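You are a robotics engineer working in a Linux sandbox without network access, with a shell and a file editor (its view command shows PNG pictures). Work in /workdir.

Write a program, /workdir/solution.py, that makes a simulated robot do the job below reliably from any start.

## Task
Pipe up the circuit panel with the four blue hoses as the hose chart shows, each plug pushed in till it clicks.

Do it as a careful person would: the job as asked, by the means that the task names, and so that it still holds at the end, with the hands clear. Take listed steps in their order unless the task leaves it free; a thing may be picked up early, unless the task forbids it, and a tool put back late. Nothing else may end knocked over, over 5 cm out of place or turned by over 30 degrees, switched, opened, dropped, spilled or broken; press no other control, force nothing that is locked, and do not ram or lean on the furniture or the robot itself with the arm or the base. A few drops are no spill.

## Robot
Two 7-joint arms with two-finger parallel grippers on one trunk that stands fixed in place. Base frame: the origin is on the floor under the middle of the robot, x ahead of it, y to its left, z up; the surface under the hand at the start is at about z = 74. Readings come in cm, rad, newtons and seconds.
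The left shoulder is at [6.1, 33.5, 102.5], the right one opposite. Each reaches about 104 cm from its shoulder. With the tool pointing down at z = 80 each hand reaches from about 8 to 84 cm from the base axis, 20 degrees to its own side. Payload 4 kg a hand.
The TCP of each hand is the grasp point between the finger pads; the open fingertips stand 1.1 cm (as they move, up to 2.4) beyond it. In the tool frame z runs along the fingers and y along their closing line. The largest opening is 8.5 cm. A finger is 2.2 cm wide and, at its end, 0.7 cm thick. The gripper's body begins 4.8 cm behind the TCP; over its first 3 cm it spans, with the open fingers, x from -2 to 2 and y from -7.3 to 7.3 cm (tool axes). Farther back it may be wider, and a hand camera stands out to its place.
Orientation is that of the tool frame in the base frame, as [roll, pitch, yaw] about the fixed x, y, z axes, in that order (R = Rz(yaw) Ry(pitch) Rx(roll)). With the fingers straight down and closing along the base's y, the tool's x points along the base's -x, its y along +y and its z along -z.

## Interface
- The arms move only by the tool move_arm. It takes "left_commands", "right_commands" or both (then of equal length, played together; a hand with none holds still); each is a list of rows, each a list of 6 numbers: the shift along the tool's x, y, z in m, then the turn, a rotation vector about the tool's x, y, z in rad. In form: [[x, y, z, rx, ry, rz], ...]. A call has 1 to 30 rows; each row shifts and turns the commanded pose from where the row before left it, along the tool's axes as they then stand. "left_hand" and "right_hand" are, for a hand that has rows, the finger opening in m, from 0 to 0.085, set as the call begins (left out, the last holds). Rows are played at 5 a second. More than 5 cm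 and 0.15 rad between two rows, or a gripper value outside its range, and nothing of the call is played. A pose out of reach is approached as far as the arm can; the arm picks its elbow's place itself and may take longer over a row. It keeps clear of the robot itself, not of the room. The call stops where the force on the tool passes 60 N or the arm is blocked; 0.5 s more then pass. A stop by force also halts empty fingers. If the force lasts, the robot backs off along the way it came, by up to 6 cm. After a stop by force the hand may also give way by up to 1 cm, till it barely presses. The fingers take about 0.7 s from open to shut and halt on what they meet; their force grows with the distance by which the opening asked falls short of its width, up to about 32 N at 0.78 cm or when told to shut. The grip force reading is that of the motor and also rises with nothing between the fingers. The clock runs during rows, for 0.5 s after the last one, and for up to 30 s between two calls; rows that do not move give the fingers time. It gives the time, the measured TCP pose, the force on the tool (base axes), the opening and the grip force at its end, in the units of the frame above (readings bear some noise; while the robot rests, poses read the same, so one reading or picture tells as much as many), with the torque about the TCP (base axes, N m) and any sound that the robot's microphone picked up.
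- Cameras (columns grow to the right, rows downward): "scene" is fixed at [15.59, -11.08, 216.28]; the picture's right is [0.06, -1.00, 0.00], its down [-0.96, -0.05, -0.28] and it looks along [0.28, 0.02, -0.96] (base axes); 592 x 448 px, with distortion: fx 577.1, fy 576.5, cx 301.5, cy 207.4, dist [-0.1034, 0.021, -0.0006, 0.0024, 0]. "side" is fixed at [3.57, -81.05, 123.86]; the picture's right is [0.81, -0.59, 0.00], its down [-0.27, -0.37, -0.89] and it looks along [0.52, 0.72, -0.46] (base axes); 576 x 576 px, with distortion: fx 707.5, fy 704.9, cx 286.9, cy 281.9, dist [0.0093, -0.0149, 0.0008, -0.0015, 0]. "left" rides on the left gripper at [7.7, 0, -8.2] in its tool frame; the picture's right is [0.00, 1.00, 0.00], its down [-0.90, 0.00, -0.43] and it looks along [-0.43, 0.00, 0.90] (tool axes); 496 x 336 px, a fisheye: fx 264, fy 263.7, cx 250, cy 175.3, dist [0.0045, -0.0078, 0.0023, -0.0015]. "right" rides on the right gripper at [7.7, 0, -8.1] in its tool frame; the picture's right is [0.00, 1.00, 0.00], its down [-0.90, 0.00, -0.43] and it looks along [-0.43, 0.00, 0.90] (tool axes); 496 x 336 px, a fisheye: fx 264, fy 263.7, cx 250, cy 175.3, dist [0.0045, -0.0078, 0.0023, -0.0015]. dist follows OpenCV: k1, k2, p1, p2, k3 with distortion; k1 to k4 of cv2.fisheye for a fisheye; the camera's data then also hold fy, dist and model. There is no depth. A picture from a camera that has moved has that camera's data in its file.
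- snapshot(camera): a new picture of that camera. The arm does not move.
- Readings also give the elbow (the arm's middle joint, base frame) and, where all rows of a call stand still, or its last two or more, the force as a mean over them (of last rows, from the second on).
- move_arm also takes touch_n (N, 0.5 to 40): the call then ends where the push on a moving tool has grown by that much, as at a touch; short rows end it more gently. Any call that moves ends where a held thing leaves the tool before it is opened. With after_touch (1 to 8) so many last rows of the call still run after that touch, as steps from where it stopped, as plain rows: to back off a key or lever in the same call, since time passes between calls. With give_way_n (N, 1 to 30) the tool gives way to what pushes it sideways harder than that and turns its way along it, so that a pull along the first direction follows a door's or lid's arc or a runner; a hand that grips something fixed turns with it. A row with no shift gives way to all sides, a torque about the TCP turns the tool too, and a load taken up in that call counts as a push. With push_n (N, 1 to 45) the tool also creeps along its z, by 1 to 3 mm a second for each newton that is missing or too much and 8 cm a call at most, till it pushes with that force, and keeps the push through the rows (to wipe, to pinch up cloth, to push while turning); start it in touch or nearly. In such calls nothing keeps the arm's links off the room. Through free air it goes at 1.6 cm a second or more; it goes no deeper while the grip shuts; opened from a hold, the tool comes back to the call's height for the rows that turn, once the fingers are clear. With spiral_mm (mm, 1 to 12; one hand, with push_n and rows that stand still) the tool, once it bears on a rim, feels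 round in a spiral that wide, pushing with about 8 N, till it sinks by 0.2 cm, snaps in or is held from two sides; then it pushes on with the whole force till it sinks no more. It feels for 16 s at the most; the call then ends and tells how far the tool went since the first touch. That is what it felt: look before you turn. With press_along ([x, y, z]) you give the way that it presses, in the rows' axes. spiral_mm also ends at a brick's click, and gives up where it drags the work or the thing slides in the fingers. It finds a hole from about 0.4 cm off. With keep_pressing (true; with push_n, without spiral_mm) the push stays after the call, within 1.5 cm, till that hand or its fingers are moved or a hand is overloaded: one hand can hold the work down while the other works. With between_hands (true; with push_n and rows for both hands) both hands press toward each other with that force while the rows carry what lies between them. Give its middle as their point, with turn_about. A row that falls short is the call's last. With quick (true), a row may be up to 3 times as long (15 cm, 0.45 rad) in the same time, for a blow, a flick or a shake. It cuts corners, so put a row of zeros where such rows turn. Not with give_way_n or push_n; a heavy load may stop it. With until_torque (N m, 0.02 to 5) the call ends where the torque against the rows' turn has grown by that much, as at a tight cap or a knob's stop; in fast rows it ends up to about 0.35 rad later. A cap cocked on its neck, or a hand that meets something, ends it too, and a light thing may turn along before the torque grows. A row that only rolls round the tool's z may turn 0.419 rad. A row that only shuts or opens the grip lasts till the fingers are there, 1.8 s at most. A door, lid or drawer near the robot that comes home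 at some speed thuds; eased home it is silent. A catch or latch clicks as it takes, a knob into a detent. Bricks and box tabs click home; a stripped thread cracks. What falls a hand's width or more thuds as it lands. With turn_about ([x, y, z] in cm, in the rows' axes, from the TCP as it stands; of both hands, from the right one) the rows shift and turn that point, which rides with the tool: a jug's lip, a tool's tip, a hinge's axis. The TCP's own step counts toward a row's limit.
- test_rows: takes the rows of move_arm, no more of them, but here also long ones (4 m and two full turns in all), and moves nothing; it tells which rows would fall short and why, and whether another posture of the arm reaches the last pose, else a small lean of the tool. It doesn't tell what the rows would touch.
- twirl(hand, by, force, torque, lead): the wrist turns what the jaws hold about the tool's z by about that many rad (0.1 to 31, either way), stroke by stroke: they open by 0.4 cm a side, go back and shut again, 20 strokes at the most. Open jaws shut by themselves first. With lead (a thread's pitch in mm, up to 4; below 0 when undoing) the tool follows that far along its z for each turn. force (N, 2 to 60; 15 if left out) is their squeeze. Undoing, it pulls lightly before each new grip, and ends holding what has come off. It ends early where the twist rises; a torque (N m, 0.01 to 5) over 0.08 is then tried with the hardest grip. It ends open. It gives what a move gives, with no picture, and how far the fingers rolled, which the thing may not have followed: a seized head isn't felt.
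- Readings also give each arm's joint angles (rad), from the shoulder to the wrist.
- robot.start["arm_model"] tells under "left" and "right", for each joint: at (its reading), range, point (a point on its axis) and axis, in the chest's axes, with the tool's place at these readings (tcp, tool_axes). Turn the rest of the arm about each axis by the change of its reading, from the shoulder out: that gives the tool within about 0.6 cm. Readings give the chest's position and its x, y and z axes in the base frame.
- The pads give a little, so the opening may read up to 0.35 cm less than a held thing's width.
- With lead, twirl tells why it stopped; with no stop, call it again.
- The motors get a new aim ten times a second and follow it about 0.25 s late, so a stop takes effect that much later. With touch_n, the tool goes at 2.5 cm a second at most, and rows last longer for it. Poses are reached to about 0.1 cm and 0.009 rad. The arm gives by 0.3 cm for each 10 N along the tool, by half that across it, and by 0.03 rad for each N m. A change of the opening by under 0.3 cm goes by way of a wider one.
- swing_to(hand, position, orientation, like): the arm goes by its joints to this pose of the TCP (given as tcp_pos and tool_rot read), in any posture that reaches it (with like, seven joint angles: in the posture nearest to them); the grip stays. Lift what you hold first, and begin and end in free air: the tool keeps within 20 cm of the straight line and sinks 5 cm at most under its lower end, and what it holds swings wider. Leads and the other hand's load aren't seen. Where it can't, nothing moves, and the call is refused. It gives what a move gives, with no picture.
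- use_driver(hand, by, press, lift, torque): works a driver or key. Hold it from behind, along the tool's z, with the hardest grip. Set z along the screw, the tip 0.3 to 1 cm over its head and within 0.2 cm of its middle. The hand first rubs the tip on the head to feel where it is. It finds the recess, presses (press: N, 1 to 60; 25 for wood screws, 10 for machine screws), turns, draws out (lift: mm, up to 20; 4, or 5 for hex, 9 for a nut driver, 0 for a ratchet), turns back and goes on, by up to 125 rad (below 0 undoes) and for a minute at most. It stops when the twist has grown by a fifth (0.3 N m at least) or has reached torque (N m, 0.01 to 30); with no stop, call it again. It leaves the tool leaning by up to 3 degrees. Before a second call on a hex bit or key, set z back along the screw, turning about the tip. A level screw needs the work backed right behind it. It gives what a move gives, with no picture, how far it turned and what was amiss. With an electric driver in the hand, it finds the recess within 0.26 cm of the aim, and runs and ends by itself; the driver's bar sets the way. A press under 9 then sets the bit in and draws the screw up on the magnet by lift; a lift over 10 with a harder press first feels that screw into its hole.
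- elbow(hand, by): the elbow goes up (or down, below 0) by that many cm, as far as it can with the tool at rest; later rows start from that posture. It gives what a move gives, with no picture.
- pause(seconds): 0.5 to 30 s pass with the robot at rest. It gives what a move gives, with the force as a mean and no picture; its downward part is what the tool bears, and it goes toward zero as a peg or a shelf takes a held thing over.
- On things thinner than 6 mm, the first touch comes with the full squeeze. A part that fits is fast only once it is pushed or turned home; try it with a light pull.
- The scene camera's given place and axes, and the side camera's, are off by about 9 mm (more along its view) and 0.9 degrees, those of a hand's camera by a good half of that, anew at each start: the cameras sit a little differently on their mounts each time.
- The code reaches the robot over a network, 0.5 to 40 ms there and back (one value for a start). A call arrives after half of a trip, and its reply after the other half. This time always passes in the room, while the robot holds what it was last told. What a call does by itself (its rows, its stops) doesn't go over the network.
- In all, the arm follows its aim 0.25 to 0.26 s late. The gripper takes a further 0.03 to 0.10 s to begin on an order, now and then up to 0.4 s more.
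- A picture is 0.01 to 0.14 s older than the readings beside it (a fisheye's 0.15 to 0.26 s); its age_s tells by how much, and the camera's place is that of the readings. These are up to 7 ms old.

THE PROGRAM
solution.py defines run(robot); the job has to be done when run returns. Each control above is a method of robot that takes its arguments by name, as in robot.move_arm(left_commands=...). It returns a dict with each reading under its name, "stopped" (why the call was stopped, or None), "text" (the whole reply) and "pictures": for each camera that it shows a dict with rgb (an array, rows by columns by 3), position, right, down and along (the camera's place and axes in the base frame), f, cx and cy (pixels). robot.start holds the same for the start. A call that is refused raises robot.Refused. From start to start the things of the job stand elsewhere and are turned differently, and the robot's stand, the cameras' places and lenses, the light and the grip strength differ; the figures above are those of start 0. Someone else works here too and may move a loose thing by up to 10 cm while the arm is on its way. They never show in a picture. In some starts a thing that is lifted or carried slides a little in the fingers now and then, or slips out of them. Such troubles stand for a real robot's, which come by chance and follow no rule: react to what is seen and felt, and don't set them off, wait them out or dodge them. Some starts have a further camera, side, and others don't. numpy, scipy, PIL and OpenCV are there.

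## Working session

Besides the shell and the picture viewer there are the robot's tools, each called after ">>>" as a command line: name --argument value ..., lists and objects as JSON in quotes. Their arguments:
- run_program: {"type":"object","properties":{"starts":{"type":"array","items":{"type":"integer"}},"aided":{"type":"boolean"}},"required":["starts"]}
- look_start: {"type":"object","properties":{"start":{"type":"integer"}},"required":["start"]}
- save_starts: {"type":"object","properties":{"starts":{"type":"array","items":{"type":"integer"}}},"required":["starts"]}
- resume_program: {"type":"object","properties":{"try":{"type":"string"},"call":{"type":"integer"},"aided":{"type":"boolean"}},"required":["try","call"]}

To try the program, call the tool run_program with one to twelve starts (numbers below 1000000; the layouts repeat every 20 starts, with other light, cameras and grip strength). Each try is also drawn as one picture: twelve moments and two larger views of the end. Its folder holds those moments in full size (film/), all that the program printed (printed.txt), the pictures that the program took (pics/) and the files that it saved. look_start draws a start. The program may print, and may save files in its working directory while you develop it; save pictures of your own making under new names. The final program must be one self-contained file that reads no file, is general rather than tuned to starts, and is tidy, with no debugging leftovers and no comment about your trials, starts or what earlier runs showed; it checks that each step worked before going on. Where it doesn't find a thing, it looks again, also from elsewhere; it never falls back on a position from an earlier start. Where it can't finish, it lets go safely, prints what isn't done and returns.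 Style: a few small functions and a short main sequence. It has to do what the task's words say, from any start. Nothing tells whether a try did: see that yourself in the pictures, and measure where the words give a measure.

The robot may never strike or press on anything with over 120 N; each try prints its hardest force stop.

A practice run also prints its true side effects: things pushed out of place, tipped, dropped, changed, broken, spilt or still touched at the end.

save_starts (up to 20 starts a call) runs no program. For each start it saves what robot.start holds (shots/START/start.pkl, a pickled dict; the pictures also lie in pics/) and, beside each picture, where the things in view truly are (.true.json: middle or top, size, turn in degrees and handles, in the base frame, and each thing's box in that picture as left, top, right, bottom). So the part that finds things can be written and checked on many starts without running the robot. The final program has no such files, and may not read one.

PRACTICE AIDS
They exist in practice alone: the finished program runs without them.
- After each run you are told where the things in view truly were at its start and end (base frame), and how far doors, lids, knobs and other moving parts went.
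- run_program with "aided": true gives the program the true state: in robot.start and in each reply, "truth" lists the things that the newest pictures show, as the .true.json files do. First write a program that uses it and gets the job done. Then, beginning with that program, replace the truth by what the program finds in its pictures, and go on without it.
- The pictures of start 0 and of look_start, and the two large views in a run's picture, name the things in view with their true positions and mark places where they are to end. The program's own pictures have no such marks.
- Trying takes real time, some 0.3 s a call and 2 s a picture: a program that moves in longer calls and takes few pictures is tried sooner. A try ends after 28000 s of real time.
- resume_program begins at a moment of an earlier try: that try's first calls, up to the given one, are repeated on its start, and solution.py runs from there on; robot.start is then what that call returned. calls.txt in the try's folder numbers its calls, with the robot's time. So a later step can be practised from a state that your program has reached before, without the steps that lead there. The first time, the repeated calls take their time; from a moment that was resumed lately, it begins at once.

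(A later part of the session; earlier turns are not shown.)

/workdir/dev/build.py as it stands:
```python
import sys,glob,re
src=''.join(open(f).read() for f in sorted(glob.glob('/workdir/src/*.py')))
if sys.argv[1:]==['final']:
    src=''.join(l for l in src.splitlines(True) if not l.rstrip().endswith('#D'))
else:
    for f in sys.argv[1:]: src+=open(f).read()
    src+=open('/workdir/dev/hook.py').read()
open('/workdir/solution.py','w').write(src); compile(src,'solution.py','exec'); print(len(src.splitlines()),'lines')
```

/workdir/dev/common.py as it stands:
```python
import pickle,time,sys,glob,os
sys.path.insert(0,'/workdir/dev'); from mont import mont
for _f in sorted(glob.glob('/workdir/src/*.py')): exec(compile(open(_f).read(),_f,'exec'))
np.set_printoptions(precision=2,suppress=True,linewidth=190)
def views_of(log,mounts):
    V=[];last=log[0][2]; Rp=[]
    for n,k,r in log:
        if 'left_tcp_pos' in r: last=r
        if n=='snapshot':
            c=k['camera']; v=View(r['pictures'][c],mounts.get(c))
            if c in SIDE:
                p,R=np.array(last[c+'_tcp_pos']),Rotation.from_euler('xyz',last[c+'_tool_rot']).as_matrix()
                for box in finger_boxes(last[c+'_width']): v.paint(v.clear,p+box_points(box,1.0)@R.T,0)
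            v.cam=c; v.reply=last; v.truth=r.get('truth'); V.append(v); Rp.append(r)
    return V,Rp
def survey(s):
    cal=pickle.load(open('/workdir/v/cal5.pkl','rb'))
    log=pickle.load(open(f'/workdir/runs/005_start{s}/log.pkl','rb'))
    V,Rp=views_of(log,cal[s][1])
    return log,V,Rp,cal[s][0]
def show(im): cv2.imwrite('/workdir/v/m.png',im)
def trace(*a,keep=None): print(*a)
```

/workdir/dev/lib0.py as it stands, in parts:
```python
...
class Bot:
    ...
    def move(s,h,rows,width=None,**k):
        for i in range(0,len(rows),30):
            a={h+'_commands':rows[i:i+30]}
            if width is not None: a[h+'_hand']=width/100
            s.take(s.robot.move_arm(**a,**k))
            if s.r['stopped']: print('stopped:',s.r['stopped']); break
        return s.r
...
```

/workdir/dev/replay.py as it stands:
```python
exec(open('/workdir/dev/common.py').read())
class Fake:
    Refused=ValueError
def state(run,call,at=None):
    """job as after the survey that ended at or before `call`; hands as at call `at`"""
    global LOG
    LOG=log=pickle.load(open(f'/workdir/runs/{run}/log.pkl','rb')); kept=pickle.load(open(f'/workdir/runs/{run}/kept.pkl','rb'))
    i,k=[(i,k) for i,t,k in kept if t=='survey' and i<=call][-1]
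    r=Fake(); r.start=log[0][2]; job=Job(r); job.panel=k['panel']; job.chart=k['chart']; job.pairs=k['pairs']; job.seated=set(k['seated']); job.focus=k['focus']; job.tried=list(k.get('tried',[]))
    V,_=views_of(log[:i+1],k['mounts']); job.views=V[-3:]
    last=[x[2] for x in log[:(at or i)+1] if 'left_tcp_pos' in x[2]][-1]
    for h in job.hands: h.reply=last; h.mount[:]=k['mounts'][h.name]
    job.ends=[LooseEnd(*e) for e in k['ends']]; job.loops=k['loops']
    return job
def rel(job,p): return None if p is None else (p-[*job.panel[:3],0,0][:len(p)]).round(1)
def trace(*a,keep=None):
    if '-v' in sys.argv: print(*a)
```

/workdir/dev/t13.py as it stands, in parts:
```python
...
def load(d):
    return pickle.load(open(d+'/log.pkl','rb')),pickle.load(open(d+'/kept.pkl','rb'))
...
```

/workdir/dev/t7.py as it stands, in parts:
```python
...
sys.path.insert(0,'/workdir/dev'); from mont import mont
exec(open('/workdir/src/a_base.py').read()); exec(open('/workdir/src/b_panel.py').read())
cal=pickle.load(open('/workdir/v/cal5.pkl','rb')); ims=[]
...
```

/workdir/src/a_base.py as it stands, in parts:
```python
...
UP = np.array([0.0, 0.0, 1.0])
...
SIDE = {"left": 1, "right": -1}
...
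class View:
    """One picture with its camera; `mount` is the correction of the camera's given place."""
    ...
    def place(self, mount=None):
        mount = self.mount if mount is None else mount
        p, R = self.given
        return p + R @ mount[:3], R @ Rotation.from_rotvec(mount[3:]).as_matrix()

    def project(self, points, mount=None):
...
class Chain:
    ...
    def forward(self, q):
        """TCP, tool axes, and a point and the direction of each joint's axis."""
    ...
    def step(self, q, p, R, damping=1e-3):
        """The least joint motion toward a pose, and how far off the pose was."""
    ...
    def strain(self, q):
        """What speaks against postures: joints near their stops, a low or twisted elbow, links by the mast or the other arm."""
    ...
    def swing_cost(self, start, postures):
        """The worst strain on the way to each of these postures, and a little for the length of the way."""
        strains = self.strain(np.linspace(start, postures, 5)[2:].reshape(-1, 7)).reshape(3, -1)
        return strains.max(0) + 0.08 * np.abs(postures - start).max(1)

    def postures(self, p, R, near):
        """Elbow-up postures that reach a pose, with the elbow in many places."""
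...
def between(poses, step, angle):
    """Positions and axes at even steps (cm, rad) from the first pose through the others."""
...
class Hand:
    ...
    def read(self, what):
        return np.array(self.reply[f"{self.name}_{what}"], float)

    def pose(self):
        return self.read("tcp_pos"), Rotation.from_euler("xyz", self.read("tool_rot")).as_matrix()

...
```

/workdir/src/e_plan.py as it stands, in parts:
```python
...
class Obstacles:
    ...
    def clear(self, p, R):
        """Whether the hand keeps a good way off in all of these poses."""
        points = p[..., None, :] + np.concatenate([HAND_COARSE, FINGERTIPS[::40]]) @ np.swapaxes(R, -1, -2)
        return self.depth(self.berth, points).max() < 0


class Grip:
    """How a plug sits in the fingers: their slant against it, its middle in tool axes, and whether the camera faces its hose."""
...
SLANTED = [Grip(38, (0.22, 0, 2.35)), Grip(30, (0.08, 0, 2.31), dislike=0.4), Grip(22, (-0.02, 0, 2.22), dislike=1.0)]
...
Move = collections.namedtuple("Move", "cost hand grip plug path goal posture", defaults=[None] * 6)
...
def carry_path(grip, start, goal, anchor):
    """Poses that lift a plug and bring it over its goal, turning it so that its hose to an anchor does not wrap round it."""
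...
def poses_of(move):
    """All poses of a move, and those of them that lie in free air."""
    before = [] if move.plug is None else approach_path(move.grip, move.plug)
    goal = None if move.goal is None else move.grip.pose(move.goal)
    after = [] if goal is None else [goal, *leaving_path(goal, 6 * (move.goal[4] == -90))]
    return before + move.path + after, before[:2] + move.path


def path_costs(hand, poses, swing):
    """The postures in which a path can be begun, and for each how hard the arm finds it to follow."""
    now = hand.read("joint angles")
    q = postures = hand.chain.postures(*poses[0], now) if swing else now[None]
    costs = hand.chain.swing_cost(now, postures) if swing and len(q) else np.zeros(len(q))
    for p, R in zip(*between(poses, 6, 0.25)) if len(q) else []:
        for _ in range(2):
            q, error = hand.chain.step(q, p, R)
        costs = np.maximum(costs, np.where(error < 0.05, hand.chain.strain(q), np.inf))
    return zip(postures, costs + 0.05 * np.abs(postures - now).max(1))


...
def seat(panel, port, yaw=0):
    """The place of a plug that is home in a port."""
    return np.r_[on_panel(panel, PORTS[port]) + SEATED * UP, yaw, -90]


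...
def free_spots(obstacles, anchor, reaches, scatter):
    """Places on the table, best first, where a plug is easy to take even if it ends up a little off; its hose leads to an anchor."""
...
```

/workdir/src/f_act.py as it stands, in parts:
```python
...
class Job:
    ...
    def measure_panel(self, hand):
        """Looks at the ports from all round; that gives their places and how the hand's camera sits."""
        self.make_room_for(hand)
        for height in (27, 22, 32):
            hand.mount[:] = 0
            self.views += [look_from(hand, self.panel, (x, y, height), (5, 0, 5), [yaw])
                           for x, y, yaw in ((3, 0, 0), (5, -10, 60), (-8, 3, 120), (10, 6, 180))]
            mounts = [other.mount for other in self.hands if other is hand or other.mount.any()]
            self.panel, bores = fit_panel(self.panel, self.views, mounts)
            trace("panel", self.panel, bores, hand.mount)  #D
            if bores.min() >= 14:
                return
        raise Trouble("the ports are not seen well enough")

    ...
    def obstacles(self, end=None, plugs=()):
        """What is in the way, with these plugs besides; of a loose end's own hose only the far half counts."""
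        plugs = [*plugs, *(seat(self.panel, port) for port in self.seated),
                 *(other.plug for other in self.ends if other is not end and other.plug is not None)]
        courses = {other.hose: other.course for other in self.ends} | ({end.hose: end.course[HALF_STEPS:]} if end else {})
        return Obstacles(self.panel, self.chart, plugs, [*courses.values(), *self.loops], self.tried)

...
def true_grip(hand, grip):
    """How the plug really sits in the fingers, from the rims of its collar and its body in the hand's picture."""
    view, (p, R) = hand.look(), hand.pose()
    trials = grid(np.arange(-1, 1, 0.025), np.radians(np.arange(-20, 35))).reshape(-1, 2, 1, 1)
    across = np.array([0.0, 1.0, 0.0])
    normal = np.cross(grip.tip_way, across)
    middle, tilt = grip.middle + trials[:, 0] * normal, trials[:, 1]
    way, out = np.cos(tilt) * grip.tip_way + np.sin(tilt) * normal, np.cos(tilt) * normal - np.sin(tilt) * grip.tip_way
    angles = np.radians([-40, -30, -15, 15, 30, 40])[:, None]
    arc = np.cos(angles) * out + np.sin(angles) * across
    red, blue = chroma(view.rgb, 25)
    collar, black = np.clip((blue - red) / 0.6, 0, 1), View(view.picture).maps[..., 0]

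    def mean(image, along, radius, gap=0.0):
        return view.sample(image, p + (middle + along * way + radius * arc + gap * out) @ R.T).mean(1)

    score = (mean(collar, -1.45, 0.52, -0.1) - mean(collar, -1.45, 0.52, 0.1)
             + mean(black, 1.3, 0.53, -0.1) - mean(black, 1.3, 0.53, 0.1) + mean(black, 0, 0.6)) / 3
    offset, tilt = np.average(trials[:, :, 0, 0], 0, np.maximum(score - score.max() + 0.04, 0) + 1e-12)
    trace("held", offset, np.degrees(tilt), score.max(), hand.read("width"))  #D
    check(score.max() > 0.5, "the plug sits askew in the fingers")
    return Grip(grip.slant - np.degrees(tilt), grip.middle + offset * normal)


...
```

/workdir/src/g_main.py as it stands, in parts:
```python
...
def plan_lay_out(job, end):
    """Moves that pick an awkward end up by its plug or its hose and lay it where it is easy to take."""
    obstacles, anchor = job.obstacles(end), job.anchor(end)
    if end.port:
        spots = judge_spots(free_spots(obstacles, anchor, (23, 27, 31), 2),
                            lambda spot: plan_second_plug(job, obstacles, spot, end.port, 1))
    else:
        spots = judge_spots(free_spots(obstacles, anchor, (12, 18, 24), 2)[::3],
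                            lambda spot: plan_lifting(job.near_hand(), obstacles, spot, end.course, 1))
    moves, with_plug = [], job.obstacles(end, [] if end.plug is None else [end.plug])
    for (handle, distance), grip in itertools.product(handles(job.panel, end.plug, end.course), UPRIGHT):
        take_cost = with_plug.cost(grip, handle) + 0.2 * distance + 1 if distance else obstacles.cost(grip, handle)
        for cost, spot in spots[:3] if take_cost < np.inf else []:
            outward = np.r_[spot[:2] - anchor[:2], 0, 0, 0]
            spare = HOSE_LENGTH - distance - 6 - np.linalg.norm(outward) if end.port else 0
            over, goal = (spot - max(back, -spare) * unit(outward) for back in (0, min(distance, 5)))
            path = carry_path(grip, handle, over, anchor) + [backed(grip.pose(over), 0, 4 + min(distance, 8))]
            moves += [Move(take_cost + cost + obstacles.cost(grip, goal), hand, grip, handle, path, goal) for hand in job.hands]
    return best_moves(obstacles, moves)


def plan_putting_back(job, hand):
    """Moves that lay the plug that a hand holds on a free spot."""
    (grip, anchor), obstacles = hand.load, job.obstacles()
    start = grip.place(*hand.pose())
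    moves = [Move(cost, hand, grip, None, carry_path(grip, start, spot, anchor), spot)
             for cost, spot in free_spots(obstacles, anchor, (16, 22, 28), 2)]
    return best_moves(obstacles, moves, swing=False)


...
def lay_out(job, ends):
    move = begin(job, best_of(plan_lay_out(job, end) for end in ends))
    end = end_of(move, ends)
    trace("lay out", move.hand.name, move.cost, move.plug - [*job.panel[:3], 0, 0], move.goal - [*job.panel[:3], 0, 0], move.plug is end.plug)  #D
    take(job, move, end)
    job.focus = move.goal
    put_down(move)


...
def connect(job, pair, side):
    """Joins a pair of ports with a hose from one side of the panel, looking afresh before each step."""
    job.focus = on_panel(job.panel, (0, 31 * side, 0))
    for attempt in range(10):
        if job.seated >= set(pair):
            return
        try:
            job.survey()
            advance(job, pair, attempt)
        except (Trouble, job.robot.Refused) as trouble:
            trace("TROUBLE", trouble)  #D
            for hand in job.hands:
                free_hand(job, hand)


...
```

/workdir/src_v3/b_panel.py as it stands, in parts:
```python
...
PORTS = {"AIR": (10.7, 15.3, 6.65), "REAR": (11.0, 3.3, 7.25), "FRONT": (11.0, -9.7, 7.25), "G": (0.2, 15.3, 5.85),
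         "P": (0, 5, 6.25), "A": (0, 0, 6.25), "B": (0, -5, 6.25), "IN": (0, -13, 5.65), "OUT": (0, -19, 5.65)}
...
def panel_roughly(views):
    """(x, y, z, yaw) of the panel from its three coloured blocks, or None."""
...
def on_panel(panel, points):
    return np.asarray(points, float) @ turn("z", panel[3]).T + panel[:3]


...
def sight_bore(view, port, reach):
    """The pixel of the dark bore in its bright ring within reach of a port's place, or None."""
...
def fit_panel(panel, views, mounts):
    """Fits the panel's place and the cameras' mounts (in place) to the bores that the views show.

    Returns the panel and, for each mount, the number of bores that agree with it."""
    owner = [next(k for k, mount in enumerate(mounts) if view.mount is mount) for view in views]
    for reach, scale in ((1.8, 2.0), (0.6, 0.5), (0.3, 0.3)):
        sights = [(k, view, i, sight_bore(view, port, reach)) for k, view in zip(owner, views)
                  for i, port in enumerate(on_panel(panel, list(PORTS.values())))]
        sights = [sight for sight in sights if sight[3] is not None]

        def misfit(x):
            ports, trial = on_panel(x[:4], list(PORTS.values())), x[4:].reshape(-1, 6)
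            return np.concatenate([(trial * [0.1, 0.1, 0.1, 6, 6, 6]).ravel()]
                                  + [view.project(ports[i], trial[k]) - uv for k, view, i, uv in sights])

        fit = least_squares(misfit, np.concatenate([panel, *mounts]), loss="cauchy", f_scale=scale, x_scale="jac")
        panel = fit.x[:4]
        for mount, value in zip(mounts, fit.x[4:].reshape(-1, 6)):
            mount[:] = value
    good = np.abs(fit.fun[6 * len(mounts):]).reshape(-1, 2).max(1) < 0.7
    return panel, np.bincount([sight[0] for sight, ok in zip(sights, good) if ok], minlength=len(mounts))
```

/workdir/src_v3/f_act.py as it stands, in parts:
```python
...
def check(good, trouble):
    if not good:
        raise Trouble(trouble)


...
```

```bash
cd /workdir; cat > dev/t33.py <<'E'
exec(open('/workdir/dev/replay.py').read())
import re
E0=[];E1=[];N=[]
for d in sorted(glob.glob('runs/010*')):
    tr=open(d+'/trace.txt').read().splitlines()
    if not any(' pushed ' in l for l in tr): continue
    log=pickle.load(open(d+'/log.pkl','rb')); kept=pickle.load(open(d+'/kept.pkl','rb')); k=[k for i,t,k in kept if t=='survey'][-1]; panel=k['panel']
    out=[]
    for a,b in zip(tr,tr[1:]):
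        if ' held ' in a and ' pushed ' in b and 'snap' in b:
            i=int(a.split()[0][1:]); off=np.array(re.search(r'pushed \[([^\]]*)\]',b)[1].split(),float)
            V,_=views_of(log[i-3:i+1] if False else [log[0]]+log[i-1:i+1],k['mounts']); v=V[-1]
            P=on_panel(panel,list(PORTS.values())); tcp=np.array(v.reply[v.cam+'_tcp_pos']); sh=[];w=[]
            for p in P:
                uv=sight_bore(v,p,0.6)
                if uv is None: continue
                J=np.array([v.project(p+e*.1)-v.project(p) for e in np.eye(3)[:2]]).T/.1
                sh.append(np.linalg.solve(J,uv-v.project(p))); w.append(1/(9+np.sum((p-tcp)[:2]**2)))
            N.append(len(sh))
            if sh:
                s=np.average(sh,0,w); E0.append(off[:2]); E1.append(off[:2]-s); out.append(f'{len(sh)}:{np.hypot(*off[:2]):.2f}>{np.hypot(*E1[-1]):.2f}')
            else: out.append('-')
    print(d[-7:],*out)
print(np.sqrt(np.mean(np.square(E0))*2),np.sqrt(np.mean(np.square(E1))*2),np.bincount(N))
E
python dev/t33.py
```

```text
start22 1:0.13>0.19 5:0.14>0.14 - 1:0.18>0.22 3:0.21>0.17 1:0.19>0.07 3:0.04>0.05 1:0.13>0.14
start23 2:0.17>0.16 4:0.12>0.12 1:0.19>0.13 2:0.12>0.10 3:0.20>0.06 2:0.18>0.03 2:0.31>0.15 1:0.33>0.14
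start24 3:0.18>0.22 5:0.13>0.29 2:0.04>0.21 4:0.13>0.27 2:0.18>0.22 - - -
start25 3:0.20>0.19 5:0.10>0.09 1:0.20>0.17 2:0.17>0.18 2:0.09>0.14 - 3:0.10>0.03 -
start26 3:0.09>0.14 4:0.14>0.18 2:0.06>0.12 3:0.04>0.06 2:0.11>0.10 - - 1:0.05>0.05
start35 3:0.23>0.15 6:0.14>0.16 2:0.11>0.12 1:0.13>0.05 2:0.17>0.23 1:0.26>0.17 - -
start38 2:0.08>0.13 5:0.12>0.20 3:0.06>0.11 4:0.06>0.16 - 1:0.06>0.06 - -
start39 7:0.14>0.16 5:0.09>0.14 5:0.22>0.16 - 2:0.10>0.35 1:0.18>0.11 - 1:0.17>0.10
0.15716233645501712 0.159681152257883 [15 13 14 10  4  6  1  1]
```

```bash
cd /workdir; python - <<'E'
def sub(f,a,b,n=1):
    s=open(f).read(); assert s.count(a)>=1,(f,a); open(f,'w').write(s.replace(a,b,n))
f='/workdir/src/b_panel.py'
sub(f,'for reach, scale in ((1.8, 2.0), (0.6, 0.5), (0.3, 0.3)):','for reach, scale in ((1.8, 3.0), (0.7, 2.0), (0.5, 1.5)):')
sub(f,'.max(1) < 0.7','.max(1) < 2.5')
E
cat > dev/t34.py <<'E'
exec(open('/workdir/dev/replay.py').read())
for d in sorted(glob.glob('runs/009*')+glob.glob('runs/010*')):
    log=pickle.load(open(d+'/log.pkl','rb')); M={'left':np.zeros(6),'right':np.zeros(6)}
    panel=panel_roughly([View(log[0][2]['pictures'][n]) for n in ('scene',*SIDE)]); rough=panel.copy()
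    V,_=views_of(log[:24],M); V=V[:8]
    panel,b1=fit_panel(panel,V[:4],[M['left']]); y1=panel[3]
    panel,b=fit_panel(panel,V,[M['left'],M['right']])
    print(d[5:],(rough-panel).round(1),panel,round(y1,2),b1,b,M['left'][:3],M['right'][:3])
E
python dev/t34.py
```

```text
009_start0 [-0.6 -0.3  0.1 -1.6] [47.09 -6.74 73.89 -0.42] -0.08 [32] [32 33] [-0.04  0.06  0.74] [-0.22  0.33  0.73]
009_start1 [-0.6 -0.7  0.1  2.2] [42.14 -6.8  73.89 -0.22] -0.24 [33] [33 34] [ 0.48  0.17 -0.23] [-0.25 -0.09  0.99]
009_start16 [-1.1  1.8 -0.   2.2] [42.1  -1.77 74.01 -0.2 ] -0.03 [34] [34 35] [-0.3   0.54 -0.33] [ 0.25 -0.23  0.12]
009_start19 [-0.1 -0.2  0.  -0.3] [37.08 13.16 74.    0.31] 1.27 [34] [34 34] [0.12 0.23 0.58] [-0.    0.17 -0.12]
009_start9 [-0.6 -1.2 -0.   0.3] [42.15 13.24 74.03 -0.34] 0.16 [34] [34 33] [-0.2   0.65 -0.82] [ 0.43 -0.03  0.69]
010_start22 [-0.1  0.2  0.   2.2] [37.07  3.26 73.99 -0.2 ] -0.23 [34] [34 35] [-0.28  0.1  -0.13] [ 0.06 -0.3   0.35]
010_start23 [-0.1 -0.7 -0.1 -0.4] [42.12 -1.82 74.06  0.43] -0.08 [34] [34 34] [ 0.4   0.64 -0.7 ] [ 0.08 -0.19 -0.02]
010_start24 [ 0.4 -0.2 -0.  -0.2] [37.1   3.22 74.01  0.22] 0.31 [34] [34 33] [ 0.26 -0.04 -0.11] [-0.33  0.1  -0.55]
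010_start25 [-0.1 -0.2 -0.   2.1] [37.1   3.19 74.03 -0.06] 0.12 [34] [34 34] [-0.31 -0.18  0.35] [-0.6   0.38 -0.26]
010_start26 [ 0.4  0.3 -0.1  0.1] [37.13  3.24 74.07 -0.05] 0.49 [34] [34 35] [ 0.84  0.09 -0.03] [-0.25  0.25 -0.68]
010_start32 [-0.6 -0.3 -0.1  0.6] [42.13 13.28 74.12 -0.57] 0.89 [34] [33 33] [ 0.3  -0.03 -0.04] [ 0.17  0.32 -0.35]
010_start34 [-0.1 -0.2 -0.1  0.2] [37.1  -1.77 74.14 -0.25] 0.33 [34] [34 35] [0.27 0.06 0.3 ] [ 0.09  0.14 -0.46]
010_start35 [-0.6  0.4 -0.1 -0.5] [42.11 -1.86 74.09  0.55] 0.21 [34] [34 33] [ 0.2  -0.54  0.51] [-0.16  0.57 -0.25]
010_start38 [-0.1  0.3  0.   0.1] [37.12  3.19 73.99 -0.06] -0.14 [34] [34 34] [ 0.35 -0.4   0.88] [ 0.34 -0.28  1.  ]
010_start39 [-0.6 -0.2 -0.1 -2.8] [37.13 13.16 74.05  0.79] 0.67 [34] [34 32] [0.14 0.26 0.69] [-0.37  0.49  1.61]
```

```bash
cd /workdir; cat > dev/t35.py <<'E'
exec(open('/workdir/dev/replay.py').read())
for d in sorted(glob.glob('runs/009*')+glob.glob('runs/010*')):
    log=pickle.load(open(d+'/log.pkl','rb')); M={'left':np.zeros(6),'right':np.zeros(6)}
    kept=pickle.load(open(d+'/kept.pkl','rb')); S=[i for i,t,k in kept if t=='survey']
    if not S: continue
    panel=panel_roughly([View(log[0][2]['pictures'][n]) for n in ('scene',*SIDE)])
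    V,_=views_of(log[:24],M); V=V[:8]
    panel,b1=fit_panel(panel,V[:4],[M['left']]); 
    panel,b=fit_panel(panel,V,[M['left'],M['right']]); y1=panel[3]
    for cam in ('right','left'):
        i=next((i for i in S if log[i][1]['camera']==cam),None)
        if i: V+=views_of([log[0]]+log[i-5:i+1],M)[0]
    panel,b=fit_panel(panel,V,[M['left'],M['right']])
    print(d[5:],panel,round(y1,2),b,M['left'][:3],M['right'][:3])
E
python dev/t35.py
```

```text
009_start0 [47.1  -6.79 73.93  0.16] -0.42 [47 58] [-0.06 -0.04  0.68] [-0.29  0.42  0.7 ]
009_start1 [42.13 -6.85 73.91  0.19] -0.22 [57 59] [ 0.44  0.16 -0.24] [-0.32 -0.04  0.95]
009_start16 [42.1  -1.78 73.97  0.07] -0.2 [49 60] [-0.27  0.45 -0.33] [ 0.24 -0.28  0.16]
009_start19 [37.08 13.18 74.   -0.02] 0.31 [34 60] [0.11 0.23 0.58] [ 0.    0.1  -0.16]
009_start9 [42.14 13.23 74.03 -0.05] -0.34 [61 48] [-0.23  0.63 -0.81] [0.46 0.03 0.71]
010_start22 [37.06  3.26 73.99 -0.15] -0.2 [49 61] [-0.26  0.1  -0.14] [ 0.07 -0.3   0.36]
010_start23 [42.13 -1.77 74.03 -0.07] 0.43 [49 54] [ 0.41  0.61 -0.68] [ 0.13 -0.2   0.02]
010_start24 [37.11  3.25 73.98 -0.02] 0.22 [49 56] [ 0.31 -0.14 -0.12] [-0.4   0.12 -0.54]
010_start25 [37.1   3.21 74.01 -0.25] -0.06 [49 59] [-0.24 -0.18  0.37] [-0.6   0.35 -0.25]
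010_start26 [37.13  3.24 74.06 -0.05] -0.05 [50 60] [ 0.78  0.05 -0.  ] [-0.2   0.21 -0.65]
010_start35 [42.11 -1.84 74.07  0.16] 0.55 [49 59] [ 0.17 -0.56  0.53] [-0.19  0.52 -0.25]
010_start38 [37.12  3.21 74.   -0.09] -0.06 [49 60] [ 0.31 -0.45  0.88] [ 0.4  -0.18  1.03]
010_start39 [37.13 13.23 74.03 -0.01] 0.79 [51 56] [0.16 0.26 0.69] [-0.32  0.46  1.61]
```

```bash
cd /workdir; cat > dev/t36.py <<'E'
import re,glob,sys
for d in sorted(glob.glob(f'/workdir/runs/{sys.argv[1]}/trace.txt')):
    tr=open(d).read().splitlines(); out=[]
    for a,b in zip(tr,tr[1:]):
        if ' ratings ' in a and ' survey ' in b and int(b.split()[5])%2:
            r=eval(a[a.index('{'):]); n=len(re.findall(r'(?<!\?)\[[^\]]*\]',b))
            g=sorted([v for (i,j),v in r.items() if j>=n],reverse=True)
            out.append('/'.join(f'{v:.2f}'.replace('0.','.') for v in g[:2]) or 'none')
    print(d.split('/')[-2][4:],*out)
E
python dev/t36.py '0[01][09]*'; python - <<'E'
def sub(f,a,b,n=1):
    s=open(f).read(); assert s.count(a)>=1,(f,a); open(f,'w').write(s.replace(a,b,n))
f='/workdir/src/f_act.py'
sub(f,'''(x, y, height), (5, 0, 5), [yaw])
                           for x, y, yaw in ((3, 0, 0), (5, -10, 60), (-8, 3, 120), (10, 6, 180))]''','''(x, y, height), (5, 0.4 * y, 5), [yaw])
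                           for x, y, yaw in ((4, 26, 0), (3, 0, 0), (5, -12, 60), (-8, 3, 120), (10, 10, 180))]''')
sub(f,'if bores.min() >= 14:','if bores.min() >= 20:')
sub(f,'''    """How the plug really sits in the fingers, from the rims of its collar and its body in the hand's picture."""''','''    """How the plug really sits in the fingers, from the rims of its collar and its body; as taken if the hose hides them."""''')
sub(f,'''    offset, tilt = np.average(trials[:, :, 0, 0], 0, np.maximum(score - score.max() + 0.04, 0) + 1e-12)
''','''    score -= trials[:, :, 0, 0] ** 2 @ [0.15, 0.4]
    offset, tilt = np.average(trials[:, :, 0, 0], 0, np.maximum(score - score.max() + 0.04, 0))
''')
sub(f,'''    check(score.max() > 0.5, "the plug sits askew in the fingers")
    return Grip(grip.slant - np.degrees(tilt), grip.middle + offset * normal)
''','''    return Grip(grip.slant - np.degrees(tilt), grip.middle + offset * normal) if score.max() > 0.53 else grip
''')
f='/workdir/src/g_main.py'
sub(f,'free_spots(obstacles, anchor, (23, 27, 31), 2)','free_spots(obstacles, anchor, (22, 26, 29), 2)')
sub(f,'''    job.focus = move.goal
    put_down''','''    job.focus = move.goal
    job.tried.append(move.goal)
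    put_down''')
sub(f,'for attempt in range(10):','for attempt in range(15):')
sub(f,'''    """Moves that lay the plug that a hand holds on a free spot."""
    (grip, anchor), obstacles = hand.load, job.obstacles()
    start = grip.place(*hand.pose())
    moves = [Move(cost, hand, grip, None, carry_path(grip, start, spot, anchor), spot)
             for cost, spot in free_spots(obstacles, anchor, (16, 22, 28), 2)]
''','''    """Moves that lay the plug that a hand holds on a free spot, or else stand it there on its tip."""
    (grip, anchor), obstacles = hand.load, job.obstacles()
    start = grip.place(*hand.pose())
    moves = [Move(cost + more, hand, grip, None, carry_path(grip, start, goal, anchor), goal)
             for cost, spot in free_spots(obstacles, anchor, (16, 22, 28), 2)
             for goal, more in ((spot, 0), (np.r_[spot[:3] + 1.2 * UP, start[3], -45], 3))]
''')
E
cat > dev/t37.py <<'E'
exec(open('/workdir/dev/replay.py').read())
for run,c,at,slant,anchor in (('010_start39',221,232,1,'FRONT'),('009_start9',45,67,1,None),('010_start39',198,209,0,'FRONT')):
    job=state(run,c,at); hand=job.hands[1]; job.ends=[e for e in job.ends if e.port is None and e.hose!=1]
    hand.load=SLANTED[slant],seat(job.panel,anchor) if anchor else on_panel(job.panel,(-7,-40,0)); t=time.time()
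    print(run,hand.read('joint angles'),hand.chain.strain(hand.read('joint angles')[None]),[(round(float(m.cost),1),rel(job,m.goal)) for m in plan_putting_back(job,hand)[:2]],round(time.time()-t,1))
E
python dev/t37.py
```

```text
start0 .39/.08 .34 .32/.15 .32
start1 .40/.12 .36/-.15 .36 .35/.18 .36/-.06 .36
start16 .38/.11 .02 .35/-.12 .38
start19 .28
start9 .34/-.15 .28 .36 .35/-.05 .38
start22 .37/-.09 .38 .38/-.14 .38
start23 .38/-.09 .34/-.12 .37 .34/.13 .36 .40/-.12
start24 .35 .35 .35/.18 .37
start25 .38/.12 .38 .33 .33 .39
start26 .36 .32 .37/-.09 .38
start32
start34
start35 .37/.15 .38 .36 .37
start38 .37/.21 .38 .40 .33 .32/-.13 .39
start39 .36/-.08 .18 .25 .25 .24 .18 .18 .22 .38/.16 .38
010_start39 [-0.86  1.5  -1.4   2.28  1.25  0.38  0.43] [0.55] [] 0.9
009_start9 [-0.53  1.19 -1.08  2.36  0.16 -0.38  1.23] [0.64] [] 1.1
010_start39 [ 0.44  0.83  0.52  1.88 -1.1   1.47  2.84] [0.42] [(0.7, array([  8.2, -37.4,   0.7, 264. ,   0. ])), (0.7, array([  0.6, -35.6,   0.7, 248. ,   0. ]))] 0.5
```

```bash
cd /workdir; cat > dev/t38.py <<'E'
exec(open('/workdir/dev/replay.py').read())
for run,c,at,slant,anchor in (('010_start39',221,232,1,'FRONT'),('009_start9',45,67,1,None)):
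    job=state(run,c,at); hand=job.hands[1]; job.ends=[e for e in job.ends if e.port is None and e.hose!=1]
    grip,anchor=SLANTED[slant],seat(job.panel,anchor) if anchor else on_panel(job.panel,(-7,-40,0)); ob=job.obstacles(); start=grip.place(*hand.pose()); print(rel(job,start))
    for cost,spot in free_spots(ob,anchor,(16,22,28),2)[:3]:
      for goal in (spot,np.r_[spot[:3]+1.2*UP,start[3],-45]):
        m=Move(cost,hand,grip,None,carry_path(grip,start,goal,anchor),goal); poses,free=poses_of(m); q=hand.read('joint angles')[None]; msg='ok'
        for k,(p,R) in enumerate(zip(*between(poses,6,.25))):
            for _ in range(2): q,e=hand.chain.step(q,p,R)
            if e[0]>.05 or hand.chain.strain(q)[0]==np.inf: msg=f'{k} e {e[0]:.2f} {q[0]} elbow {hand.chain.forward(q)[2][0,3].round()}'; break
        print('  ',rel(job,goal),ob.clear(*between(free,4,.25)),msg)
E
python dev/t38.py
```

```text
[  0.  -19.2  10.7 -89.9 -87.4]
   [  0.6 -35.6   0.7 248.    0. ] True 0 e 0.07 [-0.87  1.35 -1.65  2.25  1.02  0.52  0.39] elbow [ 32. -65. 112.]
   [  0.6 -35.6   1.9 -89.9 -45. ] True 0 e 0.07 [-0.87  1.35 -1.65  2.25  1.02  0.52  0.39] elbow [ 32. -65. 112.]
   [  8.2 -37.4   0.7 264.    0. ] True 0 e 0.07 [-0.87  1.35 -1.65  2.25  1.02  0.52  0.39] elbow [ 32. -65. 112.]
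   [  8.2 -37.4   1.9 -89.9 -45. ] True 0 e 0.07 [-0.87  1.35 -1.65  2.25  1.02  0.52  0.39] elbow [ 32. -65. 112.]
   [ -6.1 -31.7   0.7 192.    0. ] True 0 e 0.07 [-0.87  1.35 -1.65  2.25  1.02  0.52  0.39] elbow [ 32. -65. 112.]
   [ -6.1 -31.7   1.9 -89.9 -45. ] True 0 e 0.07 [-0.87  1.35 -1.65  2.25  1.02  0.52  0.39] elbow [ 32. -65. 112.]
[ -0.2 -12.9  10.7 255.  -87.4]
   [ 12.7 -31.    0.7  24.    0. ] True 0 e 0.07 [-0.6   0.91 -1.26  2.31  0.01 -0.16  1.1 ] elbow [ 33. -52. 129.]
   [ 12.7 -31.    1.9 255.  -45. ] True 0 e 0.07 [-0.6   0.91 -1.26  2.31  0.01 -0.16  1.1 ] elbow [ 33. -52. 129.]
   [-11.2 -24.4   0.7 104.    0. ] True 0 e 0.07 [-0.6   0.91 -1.26  2.31  0.01 -0.16  1.1 ] elbow [ 33. -52. 129.]
   [-11.2 -24.4   1.9 255.  -45. ] True 0 e 0.07 [-0.6   0.91 -1.26  2.31  0.01 -0.16  1.1 ] elbow [ 33. -52. 129.]
   [  7.2 -46.4   0.7 336.    0. ] True 0 e 0.07 [-0.6   0.91 -1.26  2.31  0.01 -0.16  1.1 ] elbow [ 33. -52. 129.]
   [  7.2 -46.4   1.9 255.  -45. ] True 0 e 0.07 [-0.6   0.91 -1.26  2.31  0.01 -0.16  1.1 ] elbow [ 33. -52. 129.]
```

```bash
cd /workdir; python - <<'E'
def sub(f,a,b,n=1):
    s=open(f).read(); assert s.count(a)>=1,(f,a); open(f,'w').write(s.replace(a,b,n))
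f='/workdir/src/e_plan.py'
sub(f,'''    q = postures = hand.chain.postures(*poses[0], now) if swing else now[None]
    costs = hand.chain.swing_cost(now, postures) if swing and len(q) else np.zeros(len(q))
    for p, R in zip(*between(poses, 6, 0.25)) if len(q) else []:
''','''    q = postures = hand.chain.postures(*poses[0], now) if swing else now[None]
    if not len(postures):
        return []
    costs = hand.chain.swing_cost(now, postures)
    for p, R in zip(*between(poses if swing else [hand.pose(), *poses], 6, 0.25)):
''')
E
python dev/t37.py; python dev/build.py
```

```text
010_start39 [-0.86  1.5  -1.4   2.28  1.25  0.38  0.43] [0.55] [(1.2, array([  0.6, -35.6,   0.7, 248. ,   0. ])), (1.2, array([  8.2, -37.4,   0.7, 264. ,   0. ]))] 0.5
009_start9 [-0.53  1.19 -1.08  2.36  0.16 -0.38  1.23] [0.64] [(5.3, array([ -9.7, -18.1,   1.9, 255. , -45. ]))] 1.1
010_start39 [ 0.44  0.83  0.52  1.88 -1.1   1.47  2.84] [0.42] [(1.1, array([  0.6, -35.6,   0.7, 248. ,   0. ])), (1.1, array([  8.2, -37.4,   0.7, 264. ,   0. ]))] 0.5
1295 lines
```

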